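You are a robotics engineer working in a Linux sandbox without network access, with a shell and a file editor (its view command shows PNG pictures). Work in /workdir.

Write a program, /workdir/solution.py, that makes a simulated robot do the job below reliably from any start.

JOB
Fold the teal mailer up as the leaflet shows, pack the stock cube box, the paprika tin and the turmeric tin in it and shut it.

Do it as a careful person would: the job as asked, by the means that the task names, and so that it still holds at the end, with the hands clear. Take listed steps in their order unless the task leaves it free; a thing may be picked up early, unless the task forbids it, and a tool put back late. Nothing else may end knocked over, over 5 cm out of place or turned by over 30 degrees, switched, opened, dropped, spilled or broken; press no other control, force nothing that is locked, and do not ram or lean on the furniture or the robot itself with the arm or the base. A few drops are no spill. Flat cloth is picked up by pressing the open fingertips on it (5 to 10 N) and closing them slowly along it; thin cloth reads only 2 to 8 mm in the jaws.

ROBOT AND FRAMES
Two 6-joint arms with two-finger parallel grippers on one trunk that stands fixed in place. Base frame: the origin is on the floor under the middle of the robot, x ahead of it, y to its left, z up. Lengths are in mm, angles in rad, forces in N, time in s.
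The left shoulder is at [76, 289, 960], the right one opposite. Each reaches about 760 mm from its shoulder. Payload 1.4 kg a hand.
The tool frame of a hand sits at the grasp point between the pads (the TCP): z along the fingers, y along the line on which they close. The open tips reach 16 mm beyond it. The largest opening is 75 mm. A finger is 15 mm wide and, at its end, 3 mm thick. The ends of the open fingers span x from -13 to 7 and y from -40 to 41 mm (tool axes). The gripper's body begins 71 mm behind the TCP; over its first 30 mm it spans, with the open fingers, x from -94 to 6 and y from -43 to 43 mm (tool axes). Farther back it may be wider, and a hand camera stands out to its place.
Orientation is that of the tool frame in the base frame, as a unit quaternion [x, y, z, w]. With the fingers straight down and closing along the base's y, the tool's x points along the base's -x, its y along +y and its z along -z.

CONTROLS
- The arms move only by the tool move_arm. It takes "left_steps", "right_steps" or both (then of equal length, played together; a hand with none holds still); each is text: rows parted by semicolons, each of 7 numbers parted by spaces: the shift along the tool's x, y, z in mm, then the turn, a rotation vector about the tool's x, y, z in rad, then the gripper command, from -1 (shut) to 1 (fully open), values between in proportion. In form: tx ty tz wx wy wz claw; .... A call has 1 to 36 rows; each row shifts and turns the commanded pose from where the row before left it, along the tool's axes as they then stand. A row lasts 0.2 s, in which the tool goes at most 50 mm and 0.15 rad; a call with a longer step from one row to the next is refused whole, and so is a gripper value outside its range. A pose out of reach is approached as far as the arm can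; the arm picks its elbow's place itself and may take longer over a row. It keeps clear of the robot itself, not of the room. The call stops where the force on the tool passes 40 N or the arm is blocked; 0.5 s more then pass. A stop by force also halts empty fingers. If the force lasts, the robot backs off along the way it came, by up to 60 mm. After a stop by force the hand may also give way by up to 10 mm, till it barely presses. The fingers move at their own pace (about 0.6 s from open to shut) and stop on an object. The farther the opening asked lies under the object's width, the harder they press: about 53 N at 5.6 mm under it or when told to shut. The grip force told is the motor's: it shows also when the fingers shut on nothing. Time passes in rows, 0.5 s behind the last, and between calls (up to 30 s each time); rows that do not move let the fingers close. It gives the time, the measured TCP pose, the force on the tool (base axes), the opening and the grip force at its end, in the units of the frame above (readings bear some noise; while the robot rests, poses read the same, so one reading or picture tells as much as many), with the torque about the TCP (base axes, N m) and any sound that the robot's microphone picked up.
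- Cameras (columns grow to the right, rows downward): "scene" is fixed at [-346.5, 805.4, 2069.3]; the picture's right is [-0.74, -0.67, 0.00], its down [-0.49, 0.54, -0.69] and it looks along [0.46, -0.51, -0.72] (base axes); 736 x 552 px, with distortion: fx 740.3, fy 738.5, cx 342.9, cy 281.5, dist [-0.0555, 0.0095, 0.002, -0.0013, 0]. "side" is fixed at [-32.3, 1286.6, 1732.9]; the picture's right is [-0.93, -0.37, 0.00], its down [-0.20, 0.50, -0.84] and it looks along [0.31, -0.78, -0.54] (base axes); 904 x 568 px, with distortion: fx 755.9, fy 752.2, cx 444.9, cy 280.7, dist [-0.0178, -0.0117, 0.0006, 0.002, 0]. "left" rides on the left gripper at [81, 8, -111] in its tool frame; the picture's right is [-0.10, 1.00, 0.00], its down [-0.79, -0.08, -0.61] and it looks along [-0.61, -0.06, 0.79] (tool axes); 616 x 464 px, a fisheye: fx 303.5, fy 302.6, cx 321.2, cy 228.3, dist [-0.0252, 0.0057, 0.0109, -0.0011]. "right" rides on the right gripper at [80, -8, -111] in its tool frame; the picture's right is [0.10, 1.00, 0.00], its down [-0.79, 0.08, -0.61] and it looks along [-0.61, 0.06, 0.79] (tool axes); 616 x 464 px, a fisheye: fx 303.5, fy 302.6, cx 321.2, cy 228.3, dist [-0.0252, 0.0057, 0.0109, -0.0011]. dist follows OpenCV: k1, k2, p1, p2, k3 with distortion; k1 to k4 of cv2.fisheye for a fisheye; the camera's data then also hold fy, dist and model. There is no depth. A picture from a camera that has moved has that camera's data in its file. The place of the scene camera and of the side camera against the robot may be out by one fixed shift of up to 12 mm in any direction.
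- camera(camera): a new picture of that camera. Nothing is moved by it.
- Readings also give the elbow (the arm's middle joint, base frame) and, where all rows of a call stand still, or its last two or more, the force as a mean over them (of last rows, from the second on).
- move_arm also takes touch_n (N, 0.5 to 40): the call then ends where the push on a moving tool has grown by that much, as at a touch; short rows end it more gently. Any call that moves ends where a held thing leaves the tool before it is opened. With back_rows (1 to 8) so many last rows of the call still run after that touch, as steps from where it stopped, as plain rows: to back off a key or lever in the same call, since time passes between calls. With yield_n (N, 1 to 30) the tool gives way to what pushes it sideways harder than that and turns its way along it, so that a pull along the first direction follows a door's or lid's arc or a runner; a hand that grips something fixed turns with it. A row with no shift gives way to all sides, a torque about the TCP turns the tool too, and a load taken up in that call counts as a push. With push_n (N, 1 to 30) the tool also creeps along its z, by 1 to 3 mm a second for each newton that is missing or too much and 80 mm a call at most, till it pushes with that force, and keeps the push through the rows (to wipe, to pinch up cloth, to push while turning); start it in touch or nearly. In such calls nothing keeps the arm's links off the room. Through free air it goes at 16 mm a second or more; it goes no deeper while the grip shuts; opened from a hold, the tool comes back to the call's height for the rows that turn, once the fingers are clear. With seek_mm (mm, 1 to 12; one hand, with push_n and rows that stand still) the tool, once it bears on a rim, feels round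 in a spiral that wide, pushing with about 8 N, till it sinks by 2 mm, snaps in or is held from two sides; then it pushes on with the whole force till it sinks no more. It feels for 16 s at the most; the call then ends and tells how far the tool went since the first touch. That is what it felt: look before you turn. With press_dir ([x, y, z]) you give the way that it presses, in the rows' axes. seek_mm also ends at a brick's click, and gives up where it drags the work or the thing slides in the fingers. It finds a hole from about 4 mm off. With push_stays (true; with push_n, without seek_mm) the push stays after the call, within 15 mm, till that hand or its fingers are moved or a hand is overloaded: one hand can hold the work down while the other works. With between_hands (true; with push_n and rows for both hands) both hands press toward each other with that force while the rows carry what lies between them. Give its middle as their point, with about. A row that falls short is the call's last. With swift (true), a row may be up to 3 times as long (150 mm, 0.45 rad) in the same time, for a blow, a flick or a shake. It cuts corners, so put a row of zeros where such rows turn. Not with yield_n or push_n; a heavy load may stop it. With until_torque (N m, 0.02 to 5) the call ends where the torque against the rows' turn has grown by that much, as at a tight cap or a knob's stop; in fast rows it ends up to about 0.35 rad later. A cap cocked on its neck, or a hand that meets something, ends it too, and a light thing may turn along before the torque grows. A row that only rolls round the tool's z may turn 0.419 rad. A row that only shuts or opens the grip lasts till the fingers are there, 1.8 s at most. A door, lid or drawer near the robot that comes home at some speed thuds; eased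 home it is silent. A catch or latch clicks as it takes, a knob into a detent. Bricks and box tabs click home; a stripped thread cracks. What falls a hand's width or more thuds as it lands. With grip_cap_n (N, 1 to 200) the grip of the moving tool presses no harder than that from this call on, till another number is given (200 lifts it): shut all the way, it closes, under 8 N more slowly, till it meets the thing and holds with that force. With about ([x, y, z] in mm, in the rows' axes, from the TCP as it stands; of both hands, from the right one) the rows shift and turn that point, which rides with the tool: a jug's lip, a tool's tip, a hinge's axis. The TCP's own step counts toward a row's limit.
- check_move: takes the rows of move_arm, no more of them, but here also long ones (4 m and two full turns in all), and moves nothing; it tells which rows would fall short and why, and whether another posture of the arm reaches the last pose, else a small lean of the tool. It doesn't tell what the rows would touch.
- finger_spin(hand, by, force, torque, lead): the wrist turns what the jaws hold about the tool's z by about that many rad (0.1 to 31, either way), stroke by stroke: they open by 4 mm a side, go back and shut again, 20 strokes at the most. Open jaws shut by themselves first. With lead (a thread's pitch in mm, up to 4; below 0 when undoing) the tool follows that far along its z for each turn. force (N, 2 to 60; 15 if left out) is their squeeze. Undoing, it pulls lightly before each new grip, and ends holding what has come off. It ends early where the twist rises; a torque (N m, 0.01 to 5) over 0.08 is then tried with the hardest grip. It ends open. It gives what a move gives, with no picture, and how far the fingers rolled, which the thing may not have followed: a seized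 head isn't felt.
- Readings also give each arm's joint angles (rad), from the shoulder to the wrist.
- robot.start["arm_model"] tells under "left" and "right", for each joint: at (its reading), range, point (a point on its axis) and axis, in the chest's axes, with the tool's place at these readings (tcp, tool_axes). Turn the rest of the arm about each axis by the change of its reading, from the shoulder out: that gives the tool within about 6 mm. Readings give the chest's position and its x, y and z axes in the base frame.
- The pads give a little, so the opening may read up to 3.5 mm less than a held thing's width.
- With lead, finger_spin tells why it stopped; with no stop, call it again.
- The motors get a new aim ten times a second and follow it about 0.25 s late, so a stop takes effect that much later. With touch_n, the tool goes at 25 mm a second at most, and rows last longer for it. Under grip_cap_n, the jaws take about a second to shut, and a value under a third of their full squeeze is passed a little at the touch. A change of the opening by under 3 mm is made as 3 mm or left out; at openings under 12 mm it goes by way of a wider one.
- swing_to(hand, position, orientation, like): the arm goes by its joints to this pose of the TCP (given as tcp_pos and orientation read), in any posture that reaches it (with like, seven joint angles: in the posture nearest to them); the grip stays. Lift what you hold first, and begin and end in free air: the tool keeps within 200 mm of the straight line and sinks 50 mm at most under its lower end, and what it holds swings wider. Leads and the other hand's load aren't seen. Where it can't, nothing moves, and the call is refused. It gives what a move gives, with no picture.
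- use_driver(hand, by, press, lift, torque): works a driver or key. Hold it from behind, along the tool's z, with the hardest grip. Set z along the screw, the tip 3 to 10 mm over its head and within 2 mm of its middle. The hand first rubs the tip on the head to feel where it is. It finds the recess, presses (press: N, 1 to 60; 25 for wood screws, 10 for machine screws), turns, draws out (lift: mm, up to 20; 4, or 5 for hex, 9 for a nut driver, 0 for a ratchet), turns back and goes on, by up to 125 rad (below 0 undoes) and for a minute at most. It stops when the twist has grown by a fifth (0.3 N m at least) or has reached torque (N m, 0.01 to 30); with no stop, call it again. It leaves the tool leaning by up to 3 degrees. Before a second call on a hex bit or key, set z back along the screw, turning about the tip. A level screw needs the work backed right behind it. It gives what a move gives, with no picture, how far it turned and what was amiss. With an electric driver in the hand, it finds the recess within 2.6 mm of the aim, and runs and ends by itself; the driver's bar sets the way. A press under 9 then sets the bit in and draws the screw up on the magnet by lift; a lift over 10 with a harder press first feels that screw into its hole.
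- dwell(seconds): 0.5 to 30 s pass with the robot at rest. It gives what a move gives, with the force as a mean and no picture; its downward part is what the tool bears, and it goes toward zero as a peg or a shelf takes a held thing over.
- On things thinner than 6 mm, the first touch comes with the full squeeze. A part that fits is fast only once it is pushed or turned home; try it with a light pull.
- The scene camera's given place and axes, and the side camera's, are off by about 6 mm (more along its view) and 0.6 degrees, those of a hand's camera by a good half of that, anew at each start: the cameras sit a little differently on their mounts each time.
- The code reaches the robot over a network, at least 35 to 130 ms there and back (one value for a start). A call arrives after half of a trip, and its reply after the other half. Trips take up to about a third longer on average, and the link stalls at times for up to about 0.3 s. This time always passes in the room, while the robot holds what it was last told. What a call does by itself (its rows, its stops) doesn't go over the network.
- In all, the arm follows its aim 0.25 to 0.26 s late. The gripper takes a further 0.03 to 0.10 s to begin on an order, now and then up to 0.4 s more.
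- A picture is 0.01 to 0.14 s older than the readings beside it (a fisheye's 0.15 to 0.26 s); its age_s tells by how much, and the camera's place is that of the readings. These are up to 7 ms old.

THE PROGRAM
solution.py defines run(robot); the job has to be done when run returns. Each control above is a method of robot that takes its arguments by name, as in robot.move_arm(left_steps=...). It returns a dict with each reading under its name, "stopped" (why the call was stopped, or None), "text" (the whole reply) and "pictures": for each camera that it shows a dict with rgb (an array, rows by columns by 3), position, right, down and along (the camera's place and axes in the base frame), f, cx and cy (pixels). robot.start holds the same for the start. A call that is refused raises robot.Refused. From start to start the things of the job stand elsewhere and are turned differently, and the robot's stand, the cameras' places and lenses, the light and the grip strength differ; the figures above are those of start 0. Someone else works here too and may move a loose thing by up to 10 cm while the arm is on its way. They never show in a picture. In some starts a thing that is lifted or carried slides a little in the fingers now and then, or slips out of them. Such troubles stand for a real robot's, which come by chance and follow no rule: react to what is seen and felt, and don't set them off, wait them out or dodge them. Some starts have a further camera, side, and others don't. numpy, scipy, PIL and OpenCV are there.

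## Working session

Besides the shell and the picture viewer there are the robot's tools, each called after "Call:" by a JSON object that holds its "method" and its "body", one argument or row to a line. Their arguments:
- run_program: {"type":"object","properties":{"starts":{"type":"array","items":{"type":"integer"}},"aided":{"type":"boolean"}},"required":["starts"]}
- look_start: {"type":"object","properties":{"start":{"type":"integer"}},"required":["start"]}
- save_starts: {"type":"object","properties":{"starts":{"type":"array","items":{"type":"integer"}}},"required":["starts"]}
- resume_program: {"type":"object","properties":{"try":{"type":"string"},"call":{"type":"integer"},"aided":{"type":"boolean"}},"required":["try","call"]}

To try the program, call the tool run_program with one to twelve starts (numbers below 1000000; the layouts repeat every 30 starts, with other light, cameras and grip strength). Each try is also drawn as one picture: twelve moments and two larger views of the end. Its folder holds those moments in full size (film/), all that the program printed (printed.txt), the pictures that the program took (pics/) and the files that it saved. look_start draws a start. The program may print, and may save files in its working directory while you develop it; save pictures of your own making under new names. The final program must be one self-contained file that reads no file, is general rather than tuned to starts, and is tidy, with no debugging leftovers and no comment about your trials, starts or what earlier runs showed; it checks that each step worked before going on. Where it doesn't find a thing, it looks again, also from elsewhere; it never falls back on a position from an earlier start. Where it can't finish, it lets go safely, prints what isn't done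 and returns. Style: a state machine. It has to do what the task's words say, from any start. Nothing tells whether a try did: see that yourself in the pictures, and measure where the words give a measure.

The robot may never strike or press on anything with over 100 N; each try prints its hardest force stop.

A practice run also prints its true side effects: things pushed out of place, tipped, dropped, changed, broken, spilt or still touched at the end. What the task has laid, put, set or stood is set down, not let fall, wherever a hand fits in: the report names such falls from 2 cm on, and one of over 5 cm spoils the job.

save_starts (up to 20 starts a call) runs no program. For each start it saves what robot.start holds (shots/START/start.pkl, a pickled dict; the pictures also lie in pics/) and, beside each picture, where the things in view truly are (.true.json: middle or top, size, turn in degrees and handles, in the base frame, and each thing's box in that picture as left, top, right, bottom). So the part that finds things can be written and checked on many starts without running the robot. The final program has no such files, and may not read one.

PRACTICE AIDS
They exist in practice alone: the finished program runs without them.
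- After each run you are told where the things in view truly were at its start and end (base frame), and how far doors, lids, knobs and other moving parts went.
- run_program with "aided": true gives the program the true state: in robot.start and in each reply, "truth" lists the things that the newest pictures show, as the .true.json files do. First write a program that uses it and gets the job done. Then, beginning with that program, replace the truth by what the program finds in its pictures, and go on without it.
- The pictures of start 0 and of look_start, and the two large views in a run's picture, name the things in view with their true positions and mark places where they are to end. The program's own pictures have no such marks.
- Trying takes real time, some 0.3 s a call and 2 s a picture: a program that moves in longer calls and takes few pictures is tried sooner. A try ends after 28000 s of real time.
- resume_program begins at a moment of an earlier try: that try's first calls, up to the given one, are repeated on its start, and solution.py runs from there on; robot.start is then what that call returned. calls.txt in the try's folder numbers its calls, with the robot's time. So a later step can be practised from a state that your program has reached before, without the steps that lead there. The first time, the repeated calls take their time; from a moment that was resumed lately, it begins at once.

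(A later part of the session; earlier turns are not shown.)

Call:
{"method": "run_program", "body": {
  "starts": [219,225,210,213,216,217,221,227,231,237],
  "aided": false
}}

```text
start 219: the program ran to its end; ended at 1553 s after 787 calls; force stops 0; side effects: none; picture: runs/103_start219/film.png
truly, at the start (base frame, mm): teal mailer middle [472.0, 160.0, 741.0], turned -84.0 degrees; stock cube box middle [548.0, -142.0, 762.0], turned 93.0 degrees; teal mailer inside top [476.0, 160.0, 743.0], turned -84.0 degrees; paprika tin middle [633.0, -138.0, 762.0], turned 93.0 degrees; turmeric tin middle [718.0, -133.0, 762.0], turned 93.0 degrees; teal mailer front wall middle [385.0, 151.0, 741.0], turned to 0.0 degrees (shut 90.0, open 0.0); teal mailer right inner wall middle [493.0, -31.0, 741.0], turned to 0.0 degrees (shut 90.0, open 0.0); teal mailer left front ear middle [374.0, 271.0, 741.0], turned to -0.0 degrees (shut 90.0, open 0.0); teal mailer right front ear middle [399.0, 30.0, 741.0], turned to -0.0 degrees (shut 90.0, open 0.0); teal mailer right wall top middle [489.0, 1.0, 741.0], turned to 0.0 degrees (shut 90.0, open 0.0); teal mailer right outer wall middle [486.0, 33.0, 741.0], turned to -0.0 degrees (shut 90.0, open 0.0); teal mailer left outer wall middle [459.0, 287.0, 741.0], turned to -0.0 degrees (shut 90.0, open 0.0); teal mailer left wall top middle [456.0, 319.0, 741.0], turned to 0.0 degrees (shut 90.0, open 0.0); goods board middle [633.0, -138.0, 746.0], turned 93.0 degrees; teal mailer left inner wall middle [452.0, 351.0, 741.0], turned to 0.0 degrees (shut 90.0, open 0.0); teal mailer back wall middle [560.0, 169.0, 741.0], turned to -0.0 degrees (shut 90.0, open 0.0)
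truly, at the end (base frame, mm): teal mailer middle [439.0, 68.0, 741.0], turned -87.0 degrees; stock cube box middle [468.0, 66.0, 753.0], turned 94.0 degrees; teal mailer inside top [443.0, 68.0, 743.0], turned -87.0 degrees; paprika tin middle [421.0, 36.0, 753.0], turned 87.0 degrees; turmeric tin middle [718.0, -133.0, 762.0], turned 93.0 degrees; teal mailer left wall top middle [434.0, 163.0, 800.0], turned to 81.1 degrees (shut 90.0, open 0.0); teal mailer left lid wing middle [471.0, 152.0, 858.0], turned to 102.8 degrees (shut 90.0, open 0.0); teal mailer left outer wall middle [434.0, 166.0, 771.0], turned to 89.6 degrees (shut 90.0, open 0.0); teal mailer left inner wall middle [434.0, 159.0, 772.0], turned to 98.1 degrees (shut 90.0, open 0.0); teal mailer tuck flap middle [472.0, 70.0, 925.0], turned to 63.4 degrees (shut 90.0, open 0.0); teal mailer front wall middle [380.0, 65.0, 770.0], turned to 89.5 degrees (shut 90.0, open 0.0); teal mailer lid middle [496.0, 71.0, 857.0], turned to 0.7 degrees (shut 90.0, open 0.0); teal mailer right wall top middle [444.0, -27.0, 800.0], turned to 81.7 degrees (shut 90.0, open 0.0); teal mailer right outer wall middle [444.0, -31.0, 771.0], turned to 89.6 degrees (shut 90.0, open 0.0); teal mailer right lid wing middle [479.0, -16.0, 858.0], turned to 92.7 degrees (shut 90.0, open 0.0); teal mailer right inner wall middle [443.0, -23.0, 772.0], turned to 97.6 degrees (shut 90.0, open 0.0)
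truly, parts that move: teal mailer front wall turns from 90 (shut) to 0 (open) degrees: 0 at the start, 0 to 156.2 on the way, 89.5 at the end; teal mailer right inner wall turns from 90 (shut) to 0 (open) degrees: 0 at the start, 0 to 110 on the way, 97.6 at the end; teal mailer left front ear turns from 90 (shut) to 0 (open) degrees: -0 at the start, -57.8 to 143.8 on the way, 89.5 at the end; teal mailer right front ear turns from 90 (shut) to 0 (open) degrees: -0 at the start, -57.8 to 146.6 on the way, 89.5 at the end; teal mailer right wall top turns from 90 (shut) to 0 (open) degrees: 0 at the start, 0 to 97.7 on the way, 81.7 at the end; teal mailer right outer wall turns from 90 (shut) to 0 (open) degrees: -0 at the start, -0.1 to 90.5 on the way, 89.6 at the end; teal mailer left outer wall turns from 90 (shut) to 0 (open) degrees: -0 at the start, -0 to 90.5 on the way, 89.6 at the end; teal mailer left wall top turns from 90 (shut) to 0 (open) degrees: 0 at the start, 0 to 98.4 on the way, 81.1 at the end
Trouble (pack the paprika tin): the paprika tin is not under the hand.
Once more: pack the paprika tin.
Trouble (pack the turmeric tin): the turmeric tin has moved.
Once more: pack the turmeric tin.
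Trouble (pack the turmeric tin): the turmeric tin has moved.
Once more: pack the turmeric tin.
Trouble (pack the turmeric tin): the turmeric tin has moved.
Once more: pack the turmeric tin.
Trouble (pack the turmeric tin): the turmeric tin has moved.
Once more: pack the turmeric tin.
Trouble (pack the turmeric tin): the turmeric tin has moved.
Not done: pack the turmeric tin; tuck the flap in; press the lid shut.

start 225: the program ran to its end; ended at 1633 s after 858 calls; force stops 0; side effects: none; picture: runs/103_start225/film.png
truly, at the start (base frame, mm): teal mailer middle [459.0, 252.0, 741.0], turned -90.0 degrees; stock cube box middle [689.0, -58.0, 762.0], turned -53.0 degrees; teal mailer inside top [463.0, 252.0, 743.0], turned -90.0 degrees; paprika tin middle [621.0, -110.0, 762.0], turned -53.0 degrees; turmeric tin middle [553.0, -162.0, 762.0], turned -53.0 degrees; teal mailer front wall middle [372.0, 253.0, 741.0], turned to 0.0 degrees (shut 90.0, open 0.0); teal mailer right front ear middle [372.0, 132.0, 741.0], turned to -0.0 degrees (shut 90.0, open 0.0); teal mailer left front ear middle [374.0, 374.0, 741.0], turned to -0.0 degrees (shut 90.0, open 0.0); teal mailer right outer wall middle [458.0, 124.0, 741.0], turned to -0.0 degrees (shut 90.0, open 0.0); teal mailer right wall top middle [458.0, 92.0, 741.0], turned to 0.0 degrees (shut 90.0, open 0.0); teal mailer left outer wall middle [460.0, 379.0, 741.0], turned to -0.0 degrees (shut 90.0, open 0.0); teal mailer right inner wall middle [458.0, 60.0, 741.0], turned to 0.0 degrees (shut 90.0, open 0.0); teal mailer back wall middle [548.0, 251.0, 741.0], turned to -0.0 degrees (shut 90.0, open 0.0); teal mailer left wall top middle [461.0, 412.0, 741.0],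 turned to 0.0 degrees (shut 90.0, open 0.0); teal mailer right back ear middle [545.0, 130.0, 741.0], turned to 0.0 degrees (shut 90.0, open 0.0); blue lead middle [656.0, -510.0, 743.0]
truly, at the end (base frame, mm): teal mailer right wall top middle [398.0, -114.0, 800.0], turned to 82.1 degrees (shut 90.0, open 0.0); teal mailer left wall top middle [425.0, 74.0, 800.0], turned to 81.5 degrees (shut 90.0, open 0.0); teal mailer right lid wing middle [399.0, -106.0, 776.0], turned to 92.2 degrees (shut 90.0, open 0.0); teal mailer lid middle [412.0, -20.0, 797.0], turned to 91.4 degrees (shut 90.0, open 0.0); teal mailer right inner wall middle [398.0, -111.0, 772.0], turned to 97.1 degrees (shut 90.0, open 0.0); teal mailer left lid wing middle [424.0, 63.0, 776.0], turned to 96.9 degrees (shut 90.0, open 0.0); teal mailer right outer wall middle [397.0, -118.0, 771.0], turned to 89.6 degrees (shut 90.0, open 0.0); teal mailer left inner wall middle [425.0, 70.0, 772.0], turned to 97.7 degrees (shut 90.0, open 0.0); teal mailer left outer wall middle [426.0, 77.0, 771.0], turned to 89.6 degrees (shut 90.0, open 0.0); teal mailer front wall middle [353.0, -12.0, 770.0], turned to 89.4 degrees (shut 90.0, open 0.0); teal mailer tuck flap middle [356.0, -12.0, 769.0], turned to 88.2 degrees (shut 90.0, open 0.0); teal mailer back wall middle [470.0, -29.0, 771.0], turned to 90.9 degrees (shut 90.0, open 0.0); goods board middle [621.0, -110.0, 746.0], turned -53.0 degrees
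truly, parts that move: teal mailer front wall turns from 90 (shut) to 0 (open) degrees: 0 at the start, 0 to 151.3 on the way, 89.4 at the end; teal mailer right front ear turns from 90 (shut) to 0 (open) degrees: -0 at the start, -40.2 to 146.2 on the way, 89.5 at the end; teal mailer left front ear turns from 90 (shut) to 0 (open) degrees: -0 at the start, -40.2 to 145.8 on the way, 89.5 at the end; teal mailer right outer wall turns from 90 (shut) to 0 (open) degrees: -0 at the start, -0 to 90.5 on the way, 89.6 at the end; teal mailer right wall top turns from 90 (shut) to 0 (open) degrees: 0 at the start, 0 to 98.2 on the way, 82.1 at the end; teal mailer left outer wall turns from 90 (shut) to 0 (open) degrees: -0 at the start, -0 to 90.4 on the way, 89.6 at the end; teal mailer right inner wall turns from 90 (shut) to 0 (open) degrees: 0 at the start, 0 to 110.1 on the way, 97.1 at the end; teal mailer back wall turns from 90 (shut) to 0 (open) degrees: -0 at the start, -0.1 to 155 on the way, 90.9 at the end
Once more: crease the left side.
Done: the mailer is folded, packed and shut.

start 210: the program ran to its end; ended at 1456 s after 786 calls; force stops 0; side effects: none; picture: runs/103_start210/film.png
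truly, at the start (base frame, mm): teal mailer middle [433.0, 108.0, 741.0], turned -103.0 degrees; stock cube box middle [597.0, -249.0, 762.0], turned -72.0 degrees; teal mailer inside top [437.0, 107.0, 743.0], turned -103.0 degrees; paprika tin middle [516.0, -275.0, 762.0], turned -72.0 degrees; turmeric tin middle [435.0, -302.0, 762.0], turned -72.0 degrees; teal mailer front wall middle [348.0, 128.0, 741.0], turned to 0.0 degrees (shut 90.0, open 0.0); teal mailer right front ear middle [321.0, 10.0, 741.0], turned to -0.0 degrees (shut 90.0, open 0.0); teal mailer left front ear middle [377.0, 246.0, 741.0], turned to -0.0 degrees (shut 90.0, open 0.0); teal mailer right outer wall middle [404.0, -16.0, 741.0], turned to -0.0 degrees (shut 90.0, open 0.0); teal mailer right wall top middle [396.0, -47.0, 741.0], turned to 0.0 degrees (shut 90.0, open 0.0); teal mailer left outer wall middle [463.0, 232.0, 741.0], turned to -0.0 degrees (shut 90.0, open 0.0); teal mailer back wall middle [519.0, 88.0, 741.0], turned to -0.0 degrees (shut 90.0, open 0.0); teal mailer right inner wall middle [389.0, -78.0, 741.0], turned to 0.0 degrees (shut 90.0, open 0.0); teal mailer left wall top middle [470.0, 264.0, 741.0], turned to 0.0 degrees (shut 90.0, open 0.0); teal mailer right back ear middle [490.0, -30.0, 741.0], turned to 0.0 degrees (shut 90.0, open 0.0); goods board middle [516.0, -275.0, 746.0], turned -72.0 degrees
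truly, at the end (base frame, mm): teal mailer right wall top middle [419.0, -31.0, 800.0], turned to 83.5 degrees (shut 90.0, open 0.0); teal mailer left wall top middle [431.0, 159.0, 800.0], turned to 82.5 degrees (shut 90.0, open 0.0); teal mailer lid middle [426.0, 64.0, 797.0], turned to 91.5 degrees (shut 90.0, open 0.0); teal mailer right lid wing middle [420.0, -22.0, 776.0], turned to 93.4 degrees (shut 90.0, open 0.0); teal mailer left lid wing middle [430.0, 146.0, 776.0], turned to 103.1 degrees (shut 90.0, open 0.0); teal mailer right inner wall middle [420.0, -28.0, 772.0], turned to 95.7 degrees (shut 90.0, open 0.0); teal mailer right outer wall middle [419.0, -35.0, 771.0], turned to 89.6 degrees (shut 90.0, open 0.0); teal mailer left inner wall middle [431.0, 155.0, 772.0], turned to 96.7 degrees (shut 90.0, open 0.0); teal mailer left outer wall middle [431.0, 162.0, 771.0], turned to 89.6 degrees (shut 90.0, open 0.0); teal mailer front wall middle [366.0, 67.0, 770.0], turned to 89.3 degrees (shut 90.0, open 0.0); teal mailer tuck flap middle [369.0, 67.0, 769.0], turned to 88.0 degrees (shut 90.0, open 0.0); teal mailer back wall middle [484.0, 60.0, 771.0], turned to 90.8 degrees (shut 90.0, open 0.0); goods board middle [516.0, -275.0, 746.0], turned -72.0 degrees
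truly, parts that move: teal mailer front wall turns from 90 (shut) to 0 (open) degrees: 0 at the start, 0 to 149.6 on the way, 89.3 at the end; teal mailer right front ear turns from 90 (shut) to 0 (open) degrees: -0 at the start, -33 to 148.5 on the way, 89.5 at the end; teal mailer left front ear turns from 90 (shut) to 0 (open) degrees: -0 at the start, -33 to 148.5 on the way, 89.5 at the end; teal mailer right outer wall turns from 90 (shut) to 0 (open) degrees: -0 at the start, -0 to 90.5 on the way, 89.6 at the end; teal mailer right wall top turns from 90 (shut) to 0 (open) degrees: 0 at the start, 0 to 98.8 on the way, 83.5 at the end; teal mailer left outer wall turns from 90 (shut) to 0 (open) degrees: -0 at the start, -0 to 90.4 on the way, 89.6 at the end; teal mailer back wall turns from 90 (shut) to 0 (open) degrees: -0 at the start, -0 to 157 on the way, 90.8 at the end; teal mailer right inner wall turns from 90 (shut) to 0 (open) degrees: 0 at the start, 0 to 110.9 on the way, 95.7 at the end
Once more: lift the left wing.
Once more: fold the left wing.
Done: the mailer is folded, packed and shut.

start 213: the program ran to its end; ended at 1761 s after 907 calls; force stops 0; side effects: none; picture: runs/103_start213/film.png
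truly, at the start (base frame, mm): teal mailer middle [451.0, 131.0, 741.0], turned -113.0 degrees; stock cube box middle [636.0, -157.0, 762.0], turned -70.0 degrees; teal mailer inside top [455.0, 130.0, 743.0], turned -113.0 degrees; paprika tin middle [556.0, -186.0, 762.0], turned -70.0 degrees; turmeric tin middle [476.0, -215.0, 762.0], turned -70.0 degrees; teal mailer right front ear middle [325.0, 53.0, 741.0], turned to -0.0 degrees (shut 90.0, open 0.0); teal mailer front wall middle [370.0, 165.0, 741.0], turned to 0.0 degrees (shut 90.0, open 0.0); teal mailer right outer wall middle [402.0, 14.0, 741.0], turned to -0.0 degrees (shut 90.0, open 0.0); teal mailer right wall top middle [390.0, -16.0, 741.0], turned to 0.0 degrees (shut 90.0, open 0.0); teal mailer right inner wall middle [377.0, -45.0, 741.0], turned to 0.0 degrees (shut 90.0, open 0.0); teal mailer left front ear middle [418.0, 277.0, 741.0], turned to -0.0 degrees (shut 90.0, open 0.0); teal mailer right back ear middle [485.0, -14.0, 741.0], turned to 0.0 degrees (shut 90.0, open 0.0); teal mailer back wall middle [533.0, 97.0, 741.0], turned to -0.0 degrees (shut 90.0, open 0.0); teal mailer left outer wall middle [500.0, 249.0, 741.0], turned to -0.0 degrees (shut 90.0, open 0.0); blue lead middle [656.0, -560.0, 743.0]; teal mailer left wall top middle [513.0, 279.0, 741.0], turned to 0.0 degrees (shut 90.0, open 0.0)
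truly, at the end (base frame, mm): teal mailer right wall top middle [397.0, -43.0, 800.0], turned to 81.5 degrees (shut 90.0, open 0.0); teal mailer left wall top middle [413.0, 147.0, 800.0], turned to 82.2 degrees (shut 90.0, open 0.0); teal mailer lid middle [406.0, 52.0, 797.0], turned to 91.4 degrees (shut 90.0, open 0.0); teal mailer right lid wing middle [398.0, -33.0, 776.0], turned to 95.1 degrees (shut 90.0, open 0.0); teal mailer left lid wing middle [413.0, 136.0, 776.0], turned to 95.7 degrees (shut 90.0, open 0.0); teal mailer right inner wall middle [398.0, -39.0, 772.0], turned to 97.7 degrees (shut 90.0, open 0.0); teal mailer right outer wall middle [397.0, -46.0, 771.0], turned to 89.6 degrees (shut 90.0, open 0.0); teal mailer left inner wall middle [413.0, 143.0, 772.0], turned to 97.0 degrees (shut 90.0, open 0.0); teal mailer left outer wall middle [414.0, 150.0, 771.0], turned to 89.6 degrees (shut 90.0, open 0.0); teal mailer front wall middle [346.0, 57.0, 770.0], turned to 89.1 degrees (shut 90.0, open 0.0); teal mailer tuck flap middle [349.0, 57.0, 769.0], turned to 88.1 degrees (shut 90.0, open 0.0); teal mailer back wall middle [464.0, 47.0, 771.0], turned to 90.9 degrees (shut 90.0, open 0.0); goods board middle [556.0, -186.0, 746.0], turned -70.0 degrees
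truly, parts that move: teal mailer right front ear turns from 90 (shut) to 0 (open) degrees: -0 at the start, -53.6 to 146.7 on the way, 89.5 at the end; teal mailer front wall turns from 90 (shut) to 0 (open) degrees: 0 at the start, 0 to 154.9 on the way, 89.1 at the end; teal mailer right outer wall turns from 90 (shut) to 0 (open) degrees: -0 at the start, -0.1 to 90.5 on the way, 89.6 at the end; teal mailer right wall top turns from 90 (shut) to 0 (open) degrees: 0 at the start, 0 to 98 on the way, 81.5 at the end; teal mailer right inner wall turns from 90 (shut) to 0 (open) degrees: 0 at the start, 0 to 109.9 on the way, 97.7 at the end; teal mailer left front ear turns from 90 (shut) to 0 (open) degrees: -0 at the start, -53.6 to 145.2 on the way, 89.5 at the end; teal mailer right back ear turns from 90 (shut) to 0 (open) degrees: 0 at the start, -31.9 to 143.8 on the way, 89.5 at the end; teal mailer back wall turns from 90 (shut) to 0 (open) degrees: -0 at the start, -0.1 to 155.8 on the way, 90.9 at the end
Once more: lift the left wing.
Once more: fold the right wing.
Once more: fold the right wing.
Trouble (pack the stock cube box): a finger has landed on the stock cube box.
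Once more: pack the stock cube box.
Done: the mailer is folded, packed and shut.

start 216: the program ran to its end; ended at 1636 s after 870 calls; force stops 0; side effects: none; picture: runs/103_start216/film.png
truly, at the start (base frame, mm): teal mailer middle [412.0, 79.0, 741.0], turned -81.0 degrees; stock cube box middle [572.0, -306.0, 762.0], turned -75.0 degrees; teal mailer inside top [416.0, 80.0, 743.0], turned -81.0 degrees; paprika tin middle [490.0, -328.0, 762.0], turned -75.0 degrees; turmeric tin middle [407.0, -350.0, 762.0], turned -75.0 degrees; teal mailer front wall middle [325.0, 66.0, 741.0], turned to 0.0 degrees (shut 90.0, open 0.0); teal mailer right front ear middle [344.0, -54.0, 741.0], turned to -0.0 degrees (shut 90.0, open 0.0); teal mailer left front ear middle [308.0, 186.0, 741.0], turned to -0.0 degrees (shut 90.0, open 0.0); teal mailer right outer wall middle [431.0, -47.0, 741.0], turned to -0.0 degrees (shut 90.0, open 0.0); teal mailer left outer wall middle [393.0, 205.0, 741.0], turned to -0.0 degrees (shut 90.0, open 0.0); teal mailer right wall top middle [436.0, -79.0, 741.0], turned to 0.0 degrees (shut 90.0, open 0.0); teal mailer left wall top middle [388.0, 237.0, 741.0], turned to 0.0 degrees (shut 90.0, open 0.0); teal mailer right inner wall middle [441.0, -110.0, 741.0], turned to 0.0 degrees (shut 90.0, open 0.0); teal mailer back wall middle [499.0, 92.0, 741.0], turned to -0.0 degrees (shut 90.0, open 0.0); teal mailer left inner wall middle [384.0, 269.0, 741.0], turned to 0.0 degrees (shut 90.0, open 0.0); teal mailer right back ear middle [516.0, -28.0, 741.0], turned to 0.0 degrees (shut 90.0, open 0.0)
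truly, at the end (base frame, mm): teal mailer right wall top middle [423.0, -33.0, 800.0], turned to 81.7 degrees (shut 90.0, open 0.0); teal mailer left wall top middle [428.0, 158.0, 800.0], turned to 80.8 degrees (shut 90.0, open 0.0); teal mailer lid middle [426.0, 62.0, 797.0], turned to 91.3 degrees (shut 90.0, open 0.0); teal mailer right lid wing middle [424.0, -23.0, 776.0], turned to 93.5 degrees (shut 90.0, open 0.0); teal mailer right inner wall middle [424.0, -29.0, 772.0], turned to 97.5 degrees (shut 90.0, open 0.0); teal mailer right outer wall middle [423.0, -36.0, 771.0], turned to 89.6 degrees (shut 90.0, open 0.0); teal mailer left lid wing middle [428.0, 146.0, 776.0], turned to 99.3 degrees (shut 90.0, open 0.0); teal mailer front wall middle [366.0, 64.0, 770.0], turned to 89.4 degrees (shut 90.0, open 0.0); teal mailer tuck flap middle [369.0, 64.0, 769.0], turned to 88.2 degrees (shut 90.0, open 0.0); teal mailer left inner wall middle [428.0, 154.0, 772.0], turned to 98.4 degrees (shut 90.0, open 0.0); teal mailer left outer wall middle [428.0, 161.0, 771.0], turned to 89.6 degrees (shut 90.0, open 0.0); teal mailer back wall middle [484.0, 61.0, 771.0], turned to 91.0 degrees (shut 90.0, open 0.0); goods board middle [491.0, -328.0, 746.0], turned -75.0 degrees
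truly, parts that move: teal mailer front wall turns from 90 (shut) to 0 (open) degrees: 0 at the start, 0 to 154.8 on the way, 89.4 at the end; teal mailer right front ear turns from 90 (shut) to 0 (open) degrees: -0 at the start, -53.3 to 147.9 on the way, 89.5 at the end; teal mailer left front ear turns from 90 (shut) to 0 (open) degrees: -0 at the start, -53.3 to 150.1 on the way, 89.5 at the end; teal mailer right outer wall turns from 90 (shut) to 0 (open) degrees: -0 at the start, -0 to 90.5 on the way, 89.6 at the end; teal mailer left outer wall turns from 90 (shut) to 0 (open) degrees: -0 at the start, -0 to 90.4 on the way, 89.6 at the end; teal mailer right wall top turns from 90 (shut) to 0 (open) degrees: 0 at the start, 0 to 98 on the way, 81.7 at the end; teal mailer left wall top turns from 90 (shut) to 0 (open) degrees: 0 at the start, 0 to 98.3 on the way, 80.8 at the end; teal mailer right inner wall turns from 90 (shut) to 0 (open) degrees: 0 at the start, 0 to 108.6 on the way, 97.5 at the end
Trouble (pack the turmeric tin): the turmeric tin has moved.
Once more: pack the turmeric tin.
Trouble (pack the paprika tin): a finger has landed on the paprika tin.
Once more: pack the paprika tin.
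Done: the mailer is folded, packed and shut.

start 217: the program ran to its end; ended at 1492 s after 762 calls; force stops 0; side effects: none; picture: runs/103_start217/film.png
truly, at the start (base frame, mm): teal mailer middle [440.0, 37.0, 741.0], turned -68.0 degrees; stock cube box middle [542.0, -317.0, 762.0], turned -112.0 degrees; teal mailer inside top [444.0, 39.0, 743.0], turned -68.0 degrees; paprika tin middle [464.0, -285.0, 762.0], turned -112.0 degrees; turmeric tin middle [385.0, -253.0, 762.0], turned -112.0 degrees; teal mailer left front ear middle [314.0, 116.0, 741.0], turned to -0.0 degrees (shut 90.0, open 0.0); goods board middle [464.0, -285.0, 746.0], turned -112.0 degrees; teal mailer front wall middle [359.0, 4.0, 741.0], turned to 0.0 degrees (shut 90.0, open 0.0); teal mailer left outer wall middle [392.0, 155.0, 741.0], turned to -0.0 degrees (shut 90.0, open 0.0); teal mailer left wall top middle [379.0, 185.0, 741.0], turned to 0.0 degrees (shut 90.0, open 0.0); teal mailer left inner wall middle [367.0, 215.0, 741.0], turned to 0.0 degrees (shut 90.0, open 0.0); teal mailer right front ear middle [406.0, -108.0, 741.0], turned to -0.0 degrees (shut 90.0, open 0.0); teal mailer right inner wall middle [513.0, -140.0, 741.0], turned to 0.0 degrees (shut 90.0, open 0.0); teal mailer right wall top middle [501.0, -111.0, 741.0], turned to 0.0 degrees (shut 90.0, open 0.0); teal mailer left back ear middle [474.0, 182.0, 741.0], turned to 0.0 degrees (shut 90.0, open 0.0); teal mailer right outer wall middle [488.0, -81.0, 741.0], turned to -0.0 degrees (shut 90.0, open 0.0)
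truly, at the end (base frame, mm): teal mailer left wall top middle [423.0, 144.0, 800.0], turned to 82.4 degrees (shut 90.0, open 0.0); teal mailer right wall top middle [441.0, -46.0, 800.0], turned to 81.8 degrees (shut 90.0, open 0.0); teal mailer left lid wing middle [424.0, 134.0, 776.0], turned to 94.3 degrees (shut 90.0, open 0.0); teal mailer lid middle [433.0, 49.0, 797.0], turned to 91.5 degrees (shut 90.0, open 0.0); teal mailer left inner wall middle [423.0, 140.0, 772.0], turned to 96.8 degrees (shut 90.0, open 0.0); teal mailer left outer wall middle [423.0, 147.0, 771.0], turned to 89.6 degrees (shut 90.0, open 0.0); teal mailer right lid wing middle [440.0, -36.0, 776.0], turned to 93.7 degrees (shut 90.0, open 0.0); teal mailer right inner wall middle [441.0, -42.0, 772.0], turned to 97.4 degrees (shut 90.0, open 0.0); teal mailer front wall middle [373.0, 43.0, 770.0], turned to 89.6 degrees (shut 90.0, open 0.0); teal mailer tuck flap middle [376.0, 44.0, 769.0], turned to 88.0 degrees (shut 90.0, open 0.0); teal mailer right outer wall middle [441.0, -49.0, 771.0], turned to 89.6 degrees (shut 90.0, open 0.0); teal mailer back wall middle [490.0, 55.0, 771.0], turned to 90.8 degrees (shut 90.0, open 0.0); goods board middle [464.0, -285.0, 746.0], turned -112.0 degrees
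truly, parts that move: teal mailer left front ear turns from 90 (shut) to 0 (open) degrees: -0 at the start, -54.2 to 148.1 on the way, 89.5 at the end; teal mailer front wall turns from 90 (shut) to 0 (open) degrees: 0 at the start, 0 to 155.1 on the way, 89.6 at the end; teal mailer left outer wall turns from 90 (shut) to 0 (open) degrees: -0 at the start, -0 to 90.4 on the way, 89.6 at the end; teal mailer left wall top turns from 90 (shut) to 0 (open) degrees: 0 at the start, 0 to 98.7 on the way, 82.4 at the end; teal mailer left inner wall turns from 90 (shut) to 0 (open) degrees: 0 at the start, 0 to 105.5 on the way, 96.8 at the end; teal mailer right front ear turns from 90 (shut) to 0 (open) degrees: -0 at the start, -54.2 to 150.1 on the way, 89.5 at the end; teal mailer right inner wall turns from 90 (shut) to 0 (open) degrees: 0 at the start, 0 to 106.5 on the way, 97.4 at the end; teal mailer right wall top turns from 90 (shut) to 0 (open) degrees: 0 at the start, 0 to 98.1 on the way, 81.8 at the end
Once more: lift the left wing.
Done: the mailer is folded, packed and shut.

start 221: the program ran to its end; ended at 1767 s after 873 calls; force stops 1, the hardest at 40 N; side effects: none; picture: runs/103_start221/film.png
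truly, at the start (base frame, mm): teal mailer middle [364.0, 84.0, 741.0], turned -96.0 degrees; stock cube box middle [683.0, -249.0, 762.0], turned -71.0 degrees; teal mailer inside top [368.0, 84.0, 743.0], turned -96.0 degrees; paprika tin middle [603.0, -277.0, 762.0], turned -71.0 degrees; turmeric tin middle [523.0, -305.0, 762.0], turned -71.0 degrees; teal mailer front wall middle [277.0, 93.0, 741.0], turned to 0.0 degrees (shut 90.0, open 0.0); teal mailer right front ear middle [265.0, -27.0, 741.0], turned to -0.0 degrees (shut 90.0, open 0.0); teal mailer right outer wall middle [351.0, -43.0, 741.0], turned to -0.0 degrees (shut 90.0, open 0.0); teal mailer left front ear middle [290.0, 214.0, 741.0], turned to -0.0 degrees (shut 90.0, open 0.0); teal mailer right wall top middle [347.0, -75.0, 741.0], turned to 0.0 degrees (shut 90.0, open 0.0); teal mailer right inner wall middle [344.0, -107.0, 741.0], turned to 0.0 degrees (shut 90.0, open 0.0); teal mailer back wall middle [452.0, 75.0, 741.0], turned to -0.0 degrees (shut 90.0, open 0.0); teal mailer left outer wall middle [377.0, 211.0, 741.0], turned to -0.0 degrees (shut 90.0, open 0.0); teal mailer right back ear middle [437.0, -45.0, 741.0], turned to 0.0 degrees (shut 90.0, open 0.0); teal mailer left wall top middle [381.0, 243.0, 741.0], turned to 0.0 degrees (shut 90.0, open 0.0); teal mailer left back ear middle [463.0, 195.0, 741.0], turned to 0.0 degrees (shut 90.0, open 0.0)
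truly, at the end (base frame, mm): teal mailer right wall top middle [451.0, -15.0, 800.0], turned to 85.7 degrees (shut 90.0, open 0.0); teal mailer left wall top middle [431.0, 175.0, 800.0], turned to 81.9 degrees (shut 90.0, open 0.0); teal mailer lid middle [442.0, 80.0, 797.0], turned to 91.5 degrees (shut 90.0, open 0.0); teal mailer right lid wing middle [450.0, -2.0, 776.0], turned to 103.2 degrees (shut 90.0, open 0.0); teal mailer right inner wall middle [450.0, -11.0, 772.0], turned to 93.6 degrees (shut 90.0, open 0.0); teal mailer right outer wall middle [451.0, -18.0, 771.0], turned to 89.5 degrees (shut 90.0, open 0.0); teal mailer left lid wing middle [433.0, 163.0, 776.0], turned to 98.5 degrees (shut 90.0, open 0.0); teal mailer front wall middle [382.0, 74.0, 770.0], turned to 89.4 degrees (shut 90.0, open 0.0); teal mailer tuck flap middle [385.0, 74.0, 769.0], turned to 88.0 degrees (shut 90.0, open 0.0); teal mailer left inner wall middle [432.0, 171.0, 772.0], turned to 97.3 degrees (shut 90.0, open 0.0); teal mailer left outer wall middle [431.0, 178.0, 771.0], turned to 89.6 degrees (shut 90.0, open 0.0); teal mailer back wall middle [499.0, 86.0, 771.0], turned to 90.8 degrees (shut 90.0, open 0.0); goods board middle [603.0, -277.0, 746.0], turned -71.0 degrees
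truly, parts that move: teal mailer front wall turns from 90 (shut) to 0 (open) degrees: 0 at the start, 0 to 155.2 on the way, 89.4 at the end; teal mailer right front ear turns from 90 (shut) to 0 (open) degrees: -0 at the start, -54.4 to 147.4 on the way, 89.5 at the end; teal mailer right outer wall turns from 90 (shut) to 0 (open) degrees: -0 at the start, -0 to 90.4 on the way, 89.5 at the end; teal mailer left front ear turns from 90 (shut) to 0 (open) degrees: -0 at the start, -54.4 to 144.7 on the way, 89.5 at the end; teal mailer right wall top turns from 90 (shut) to 0 (open) degrees: 0 at the start, 0 to 98.6 on the way, 85.7 at the end; teal mailer right inner wall turns from 90 (shut) to 0 (open) degrees: 0 at the start, 0 to 109.6 on the way, 93.6 at the end; teal mailer back wall turns from 90 (shut) to 0 (open) degrees: -0 at the start, -0 to 155.2 on the way, 90.8 at the end; teal mailer left outer wall turns from 90 (shut) to 0 (open) degrees: -0 at the start, -0 to 90.4 on the way, 89.6 at the end
Once more: fold the right wing.
Once more: fold the right wing.
Once more: fold the right wing.
Trouble (fold the right wing): stopped in row 9 (left hand): the force on the tool passed its limit at 40 N (the readings are from .
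Once more: fold the right wing.
Once more: fold the right wing.
Done: the mailer is folded, packed and shut.

start 227: the program ran to its end; ended at 1562 s after 826 calls; force stops 0; side effects: none; picture: runs/103_start227/film.png
truly, at the start (base frame, mm): teal mailer middle [449.0, 5.0, 741.0], turned -86.0 degrees; stock cube box middle [659.0, -268.0, 762.0], turned -54.0 degrees; teal mailer inside top [453.0, 6.0, 743.0], turned -86.0 degrees; paprika tin middle [590.0, -317.0, 762.0], turned -54.0 degrees; turmeric tin middle [521.0, -366.0, 762.0], turned -54.0 degrees; teal mailer front wall middle [362.0, -1.0, 741.0], turned to -0.0 degrees (shut 90.0, open 0.0); teal mailer left front ear middle [355.0, 120.0, 741.0], turned to -0.0 degrees (shut 90.0, open 0.0); teal mailer right front ear middle [371.0, -121.0, 741.0], turned to -0.0 degrees (shut 90.0, open 0.0); teal mailer left outer wall middle [441.0, 132.0, 741.0], turned to -0.0 degrees (shut 90.0, open 0.0); teal mailer left wall top middle [438.0, 165.0, 741.0], turned to 0.0 degrees (shut 90.0, open 0.0); teal mailer right outer wall middle [458.0, -122.0, 741.0], turned to -0.0 degrees (shut 90.0, open 0.0); teal mailer right inner wall middle [462.0, -186.0, 741.0], turned to 0.0 degrees (shut 90.0, open 0.0); teal mailer left inner wall middle [436.0, 196.0, 741.0], turned to 0.0 degrees (shut 90.0, open 0.0); teal mailer right wall top middle [460.0, -154.0, 741.0], turned to 0.0 degrees (shut 90.0, open 0.0); teal mailer back wall middle [537.0, 11.0, 741.0], turned to -0.0 degrees (shut 90.0, open 0.0); teal mailer left back ear middle [528.0, 132.0, 741.0], turned to 0.0 degrees (shut 90.0, open 0.0)
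truly, at the end (base frame, mm): teal mailer left wall top middle [431.0, 155.0, 800.0], turned to 81.8 degrees (shut 90.0, open 0.0); teal mailer right wall top middle [440.0, -35.0, 800.0], turned to 83.0 degrees (shut 90.0, open 0.0); teal mailer lid middle [436.0, 60.0, 797.0], turned to 91.5 degrees (shut 90.0, open 0.0); teal mailer left lid wing middle [432.0, 145.0, 776.0], turned to 95.8 degrees (shut 90.0, open 0.0); teal mailer right lid wing middle [440.0, -26.0, 776.0], turned to 93.3 degrees (shut 90.0, open 0.0); teal mailer left inner wall middle [431.0, 151.0, 772.0], turned to 97.4 degrees (shut 90.0, open 0.0); teal mailer right inner wall middle [440.0, -31.0, 772.0], turned to 96.2 degrees (shut 90.0, open 0.0); teal mailer left outer wall middle [431.0, 158.0, 771.0], turned to 89.6 degrees (shut 90.0, open 0.0); teal mailer right outer wall middle [440.0, -39.0, 771.0], turned to 89.6 degrees (shut 90.0, open 0.0); teal mailer front wall middle [376.0, 57.0, 770.0], turned to 89.1 degrees (shut 90.0, open 0.0); teal mailer tuck flap middle [379.0, 57.0, 769.0], turned to 88.0 degrees (shut 90.0, open 0.0); teal mailer back wall middle [494.0, 63.0, 771.0], turned to 90.8 degrees (shut 90.0, open 0.0); goods board middle [590.0, -317.0, 746.0], turned -54.0 degrees
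truly, parts that move: teal mailer front wall turns from 90 (shut) to 0 (open) degrees: -0 at the start, -0 to 158 on the way, 89.1 at the end; teal mailer left front ear turns from 90 (shut) to 0 (open) degrees: -0 at the start, -63.4 to 147.1 on the way, 89.5 at the end; teal mailer right front ear turns from 90 (shut) to 0 (open) degrees: -0 at the start, -63.4 to 148.2 on the way, 89.5 at the end; teal mailer left outer wall turns from 90 (shut) to 0 (open) degrees: -0 at the start, -0 to 90.4 on the way, 89.6 at the end; teal mailer left wall top turns from 90 (shut) to 0 (open) degrees: 0 at the start, 0 to 98.3 on the way, 81.8 at the end; teal mailer right outer wall turns from 90 (shut) to 0 (open) degrees: -0 at the start, -0 to 90.4 on the way, 89.6 at the end; teal mailer right inner wall turns from 90 (shut) to 0 (open) degrees: 0 at the start, 0 to 109 on the way, 96.2 at the end; teal mailer left inner wall turns from 90 (shut) to 0 (open) degrees: 0 at the start, 0 to 106.2 on the way, 97.4 at the end
Once more: lift the left wing.
Once more: lift the left wing.
Once more: lift the left wing.
Once more: lift the left wing.
Trouble (pack the turmeric tin): the turmeric tin is not in the fingers.
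Once more: pack the turmeric tin.
Done: the mailer is folded, packed and shut.

start 231: the program ran to its end; ended at 2015 s after 1020 calls; force stops 0; side effects: none; picture: runs/103_start231/film.png
truly, at the start (base frame, mm): teal mailer middle [476.0, 171.0, 741.0], turned -129.0 degrees; stock cube box middle [455.0, -136.0, 762.0], turned 81.0 degrees; teal mailer inside top [479.0, 169.0, 743.0], turned -129.0 degrees; paprika tin middle [539.0, -150.0, 762.0], turned 81.0 degrees; turmeric tin middle [623.0, -163.0, 762.0], turned 81.0 degrees; teal mailer right front ear middle [332.0, 132.0, 741.0], turned to -0.0 degrees (shut 90.0, open 0.0); teal mailer front wall middle [408.0, 227.0, 741.0], turned to 0.0 degrees (shut 90.0, open 0.0); teal mailer right outer wall middle [395.0, 72.0, 741.0], turned to -0.0 degrees (shut 90.0, open 0.0); teal mailer right wall top middle [375.0, 47.0, 741.0], turned to 0.0 degrees (shut 90.0, open 0.0); teal mailer right inner wall middle [355.0, 23.0, 741.0], turned to 0.0 degrees (shut 90.0, open 0.0); teal mailer right back ear middle [467.0, 23.0, 741.0], turned to 0.0 degrees (shut 90.0, open 0.0); teal mailer back wall middle [544.0, 116.0, 741.0], turned to -0.0 degrees (shut 90.0, open 0.0); teal mailer left front ear middle [485.0, 320.0, 741.0], turned to -0.0 degrees (shut 90.0, open 0.0); teal mailer left outer wall middle [556.0, 270.0, 741.0], turned to -0.0 degrees (shut 90.0, open 0.0); teal mailer left wall top middle [577.0, 295.0, 741.0], turned to 0.0 degrees (shut 90.0, open 0.0); teal mailer left back ear middle [619.0, 211.0, 741.0], turned to 0.0 degrees (shut 90.0, open 0.0)
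truly, at the end (base frame, mm): teal mailer middle [401.0, 69.0, 741.0], turned -83.0 degrees; teal mailer right wall top middle [412.0, -25.0, 800.0], turned to 80.5 degrees (shut 90.0, open 0.0); teal mailer left wall top middle [390.0, 164.0, 800.0], turned to 82.8 degrees (shut 90.0, open 0.0); teal mailer lid middle [402.0, 70.0, 797.0], turned to 91.5 degrees (shut 90.0, open 0.0); teal mailer right lid wing middle [411.0, -12.0, 776.0], turned to 103.2 degrees (shut 90.0, open 0.0); teal mailer right inner wall middle [412.0, -21.0, 772.0], turned to 98.7 degrees (shut 90.0, open 0.0); teal mailer right outer wall middle [413.0, -28.0, 771.0], turned to 89.6 degrees (shut 90.0, open 0.0); teal mailer front wall middle [342.0, 62.0, 770.0], turned to 89.5 degrees (shut 90.0, open 0.0); teal mailer tuck flap middle [345.0, 63.0, 769.0], turned to 88.0 degrees (shut 90.0, open 0.0); teal mailer left lid wing middle [391.0, 154.0, 776.0], turned to 95.4 degrees (shut 90.0, open 0.0); teal mailer left inner wall middle [390.0, 160.0, 772.0], turned to 96.4 degrees (shut 90.0, open 0.0); teal mailer left outer wall middle [389.0, 167.0, 771.0], turned to 89.6 degrees (shut 90.0, open 0.0); teal mailer back wall middle [459.0, 76.0, 771.0], turned to 90.8 degrees (shut 90.0, open 0.0); goods board middle [539.0, -150.0, 746.0], turned 81.0 degrees
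truly, parts that move: teal mailer right front ear turns from 90 (shut) to 0 (open) degrees: -0 at the start, -29.3 to 146.9 on the way, 89.5 at the end; teal mailer front wall turns from 90 (shut) to 0 (open) degrees: 0 at the start, -0.1 to 148.7 on the way, 89.5 at the end; teal mailer right outer wall turns from 90 (shut) to 0 (open) degrees: -0 at the start, -0 to 90.5 on the way, 89.6 at the end; teal mailer right wall top turns from 90 (shut) to 0 (open) degrees: 0 at the start, -0.6 to 93.1 on the way, 80.5 at the end; teal mailer right inner wall turns from 90 (shut) to 0 (open) degrees: 0 at the start, -0.5 to 108.9 on the way, 98.7 at the end; teal mailer right back ear turns from 90 (shut) to 0 (open) degrees: 0 at the start, -32 to 141.4 on the way, 89.5 at the end; teal mailer back wall turns from 90 (shut) to 0 (open) degrees: -0 at the start, -0.1 to 155.6 on the way, 90.8 at the end; teal mailer left front ear turns from 90 (shut) to 0 (open) degrees: -0 at the start, -29.3 to 150.4 on the way, 89.5 at the end
Once more: lift the left wing.
Once more: set the back wall.
Once more: fold the right wing.
Once more: fold the right wing.
Once more: fold the right wing.
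Trouble (fold the right wing): there is no room for the hands.
Once more: fold the right wing.
Once more: fold the right wing.
Done: the mailer is folded, packed and shut.

start 237: the program ran to its end; ended at 1642 s after 838 calls; force stops 0; side effects: none; picture: runs/103_start237/film.png
truly, at the start (base frame, mm): teal mailer middle [413.0, 109.0, 741.0], turned -114.0 degrees; stock cube box middle [658.0, -141.0, 762.0], turned -47.0 degrees; teal mailer inside top [417.0, 107.0, 743.0], turned -114.0 degrees; paprika tin middle [596.0, -198.0, 762.0], turned -47.0 degrees; turmeric tin middle [533.0, -256.0, 762.0], turned -47.0 degrees; teal mailer right front ear middle [286.0, 33.0, 741.0], turned to -0.0 degrees (shut 90.0, open 0.0); teal mailer front wall middle [333.0, 144.0, 741.0], turned to 0.0 degrees (shut 90.0, open 0.0); teal mailer right outer wall middle [363.0, -8.0, 741.0], turned to -0.0 degrees (shut 90.0, open 0.0); teal mailer right wall top middle [350.0, -38.0, 741.0], turned to 0.0 degrees (shut 90.0, open 0.0); teal mailer right inner wall middle [337.0, -67.0, 741.0], turned to 0.0 degrees (shut 90.0, open 0.0); teal mailer right back ear middle [445.0, -37.0, 741.0], turned to 0.0 degrees (shut 90.0, open 0.0); teal mailer back wall middle [494.0, 74.0, 741.0], turned to -0.0 degrees (shut 90.0, open 0.0); teal mailer left front ear middle [382.0, 255.0, 741.0], turned to -0.0 degrees (shut 90.0, open 0.0); teal mailer left outer wall middle [464.0, 226.0, 741.0], turned to -0.0 degrees (shut 90.0, open 0.0); teal mailer right lid wing middle [531.0, -60.0, 741.0], turned to 0.0 degrees (shut 90.0, open 0.0); teal mailer left wall top middle [477.0, 256.0, 741.0], turned to 0.0 degrees (shut 90.0, open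 0.0)
truly, at the end (base frame, mm): teal mailer middle [422.0, 135.0, 741.0], turned -82.0 degrees; teal mailer left wall top middle [409.0, 229.0, 800.0], turned to 80.9 degrees (shut 90.0, open 0.0); teal mailer right wall top middle [435.0, 41.0, 800.0], turned to 80.1 degrees (shut 90.0, open 0.0); teal mailer lid middle [423.0, 135.0, 797.0], turned to 91.3 degrees (shut 90.0, open 0.0); teal mailer left lid wing middle [411.0, 220.0, 776.0], turned to 93.6 degrees (shut 90.0, open 0.0); teal mailer left inner wall middle [410.0, 225.0, 772.0], turned to 98.3 degrees (shut 90.0, open 0.0); teal mailer left outer wall middle [409.0, 232.0, 771.0], turned to 89.6 degrees (shut 90.0, open 0.0); teal mailer front wall middle [364.0, 127.0, 770.0], turned to 89.4 degrees (shut 90.0, open 0.0); teal mailer tuck flap middle [367.0, 127.0, 769.0], turned to 88.2 degrees (shut 90.0, open 0.0); teal mailer right lid wing middle [434.0, 54.0, 776.0], turned to 103.2 degrees (shut 90.0, open 0.0); teal mailer right inner wall middle [435.0, 44.0, 772.0], turned to 99.1 degrees (shut 90.0, open 0.0); teal mailer right outer wall middle [436.0, 37.0, 771.0], turned to 89.6 degrees (shut 90.0, open 0.0); teal mailer back wall middle [480.0, 143.0, 771.0], turned to 91.0 degrees (shut 90.0, open 0.0); goods board middle [596.0, -198.0, 746.0], turned -47.0 degrees
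truly, parts that move: teal mailer right front ear turns from 90 (shut) to 0 (open) degrees: -0 at the start, -42.3 to 149.6 on the way, 89.5 at the end; teal mailer front wall turns from 90 (shut) to 0 (open) degrees: 0 at the start, 0 to 152 on the way, 89.4 at the end; teal mailer right outer wall turns from 90 (shut) to 0 (open) degrees: -0 at the start, -0 to 90.6 on the way, 89.6 at the end; teal mailer right wall top turns from 90 (shut) to 0 (open) degrees: 0 at the start, 0 to 94 on the way, 80.1 at the end; teal mailer right inner wall turns from 90 (shut) to 0 (open) degrees: 0 at the start, 0 to 113.7 on the way, 99.1 at the end; teal mailer right back ear turns from 90 (shut) to 0 (open) degrees: 0 at the start, -30.1 to 143.3 on the way, 89.5 at the end; teal mailer back wall turns from 90 (shut) to 0 (open) degrees: -0 at the start, -0.1 to 155 on the way, 91 at the end; teal mailer left front ear turns from 90 (shut) to 0 (open) degrees: -0 at the start, -42.3 to 145.9 on the way, 89.5 at the end
Once more: fold the right wing.
Once more: fold the right wing.
Trouble (pack the paprika tin): the paprika tin has moved.
Once more: pack the paprika tin.
Done: the mailer is folded, packed and shut.
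```

```bash
cd /workdir; cp solution.py bak/solution_103.py; ls runs/103_start219 runs/103_start219/film; cat > /tmp/ends.py <<'EOF'
import cv2,glob,sys,os,numpy as np
num=lambda f:int(os.path.basename(f).split('_')[0])
rows=[]
for run in sorted(glob.glob(f'/workdir/runs/{sys.argv[1]}_start*')):
    P=sorted(glob.glob(run+'/pics/*_left.png'),key=num)
    ims=[]
    for f in P[-3:-2]+P[-1:]:
        im=cv2.imread(f)[0:260,150:470];cv2.putText(im,run[-3:]+' '+str(num(f)),(4,250),0,0.6,(0,0,255),2);ims.append(im)
    rows.append(np.hstack(ims))
while len(rows)%3: rows.append(rows[0]*0)
cv2.imwrite('/tmp/v.png',np.vstack([np.hstack(rows[i:i+3]) for i in range(0,len(rows),3)]))
EOF
python3 /tmp/ends.py 103
```

```text
runs/103_start219:
calls.txt
film
film.png
pics
printed.txt
solution.py

runs/103_start219/film:
00_0s.png
01_97s.png
02_218s.png
03_469s.png
04_635s.png
05_807s.png
06_978s.png
07_1106s.png
08_1253s.png
09_1369s.png
10_1468s.png
11_1553s.png
```

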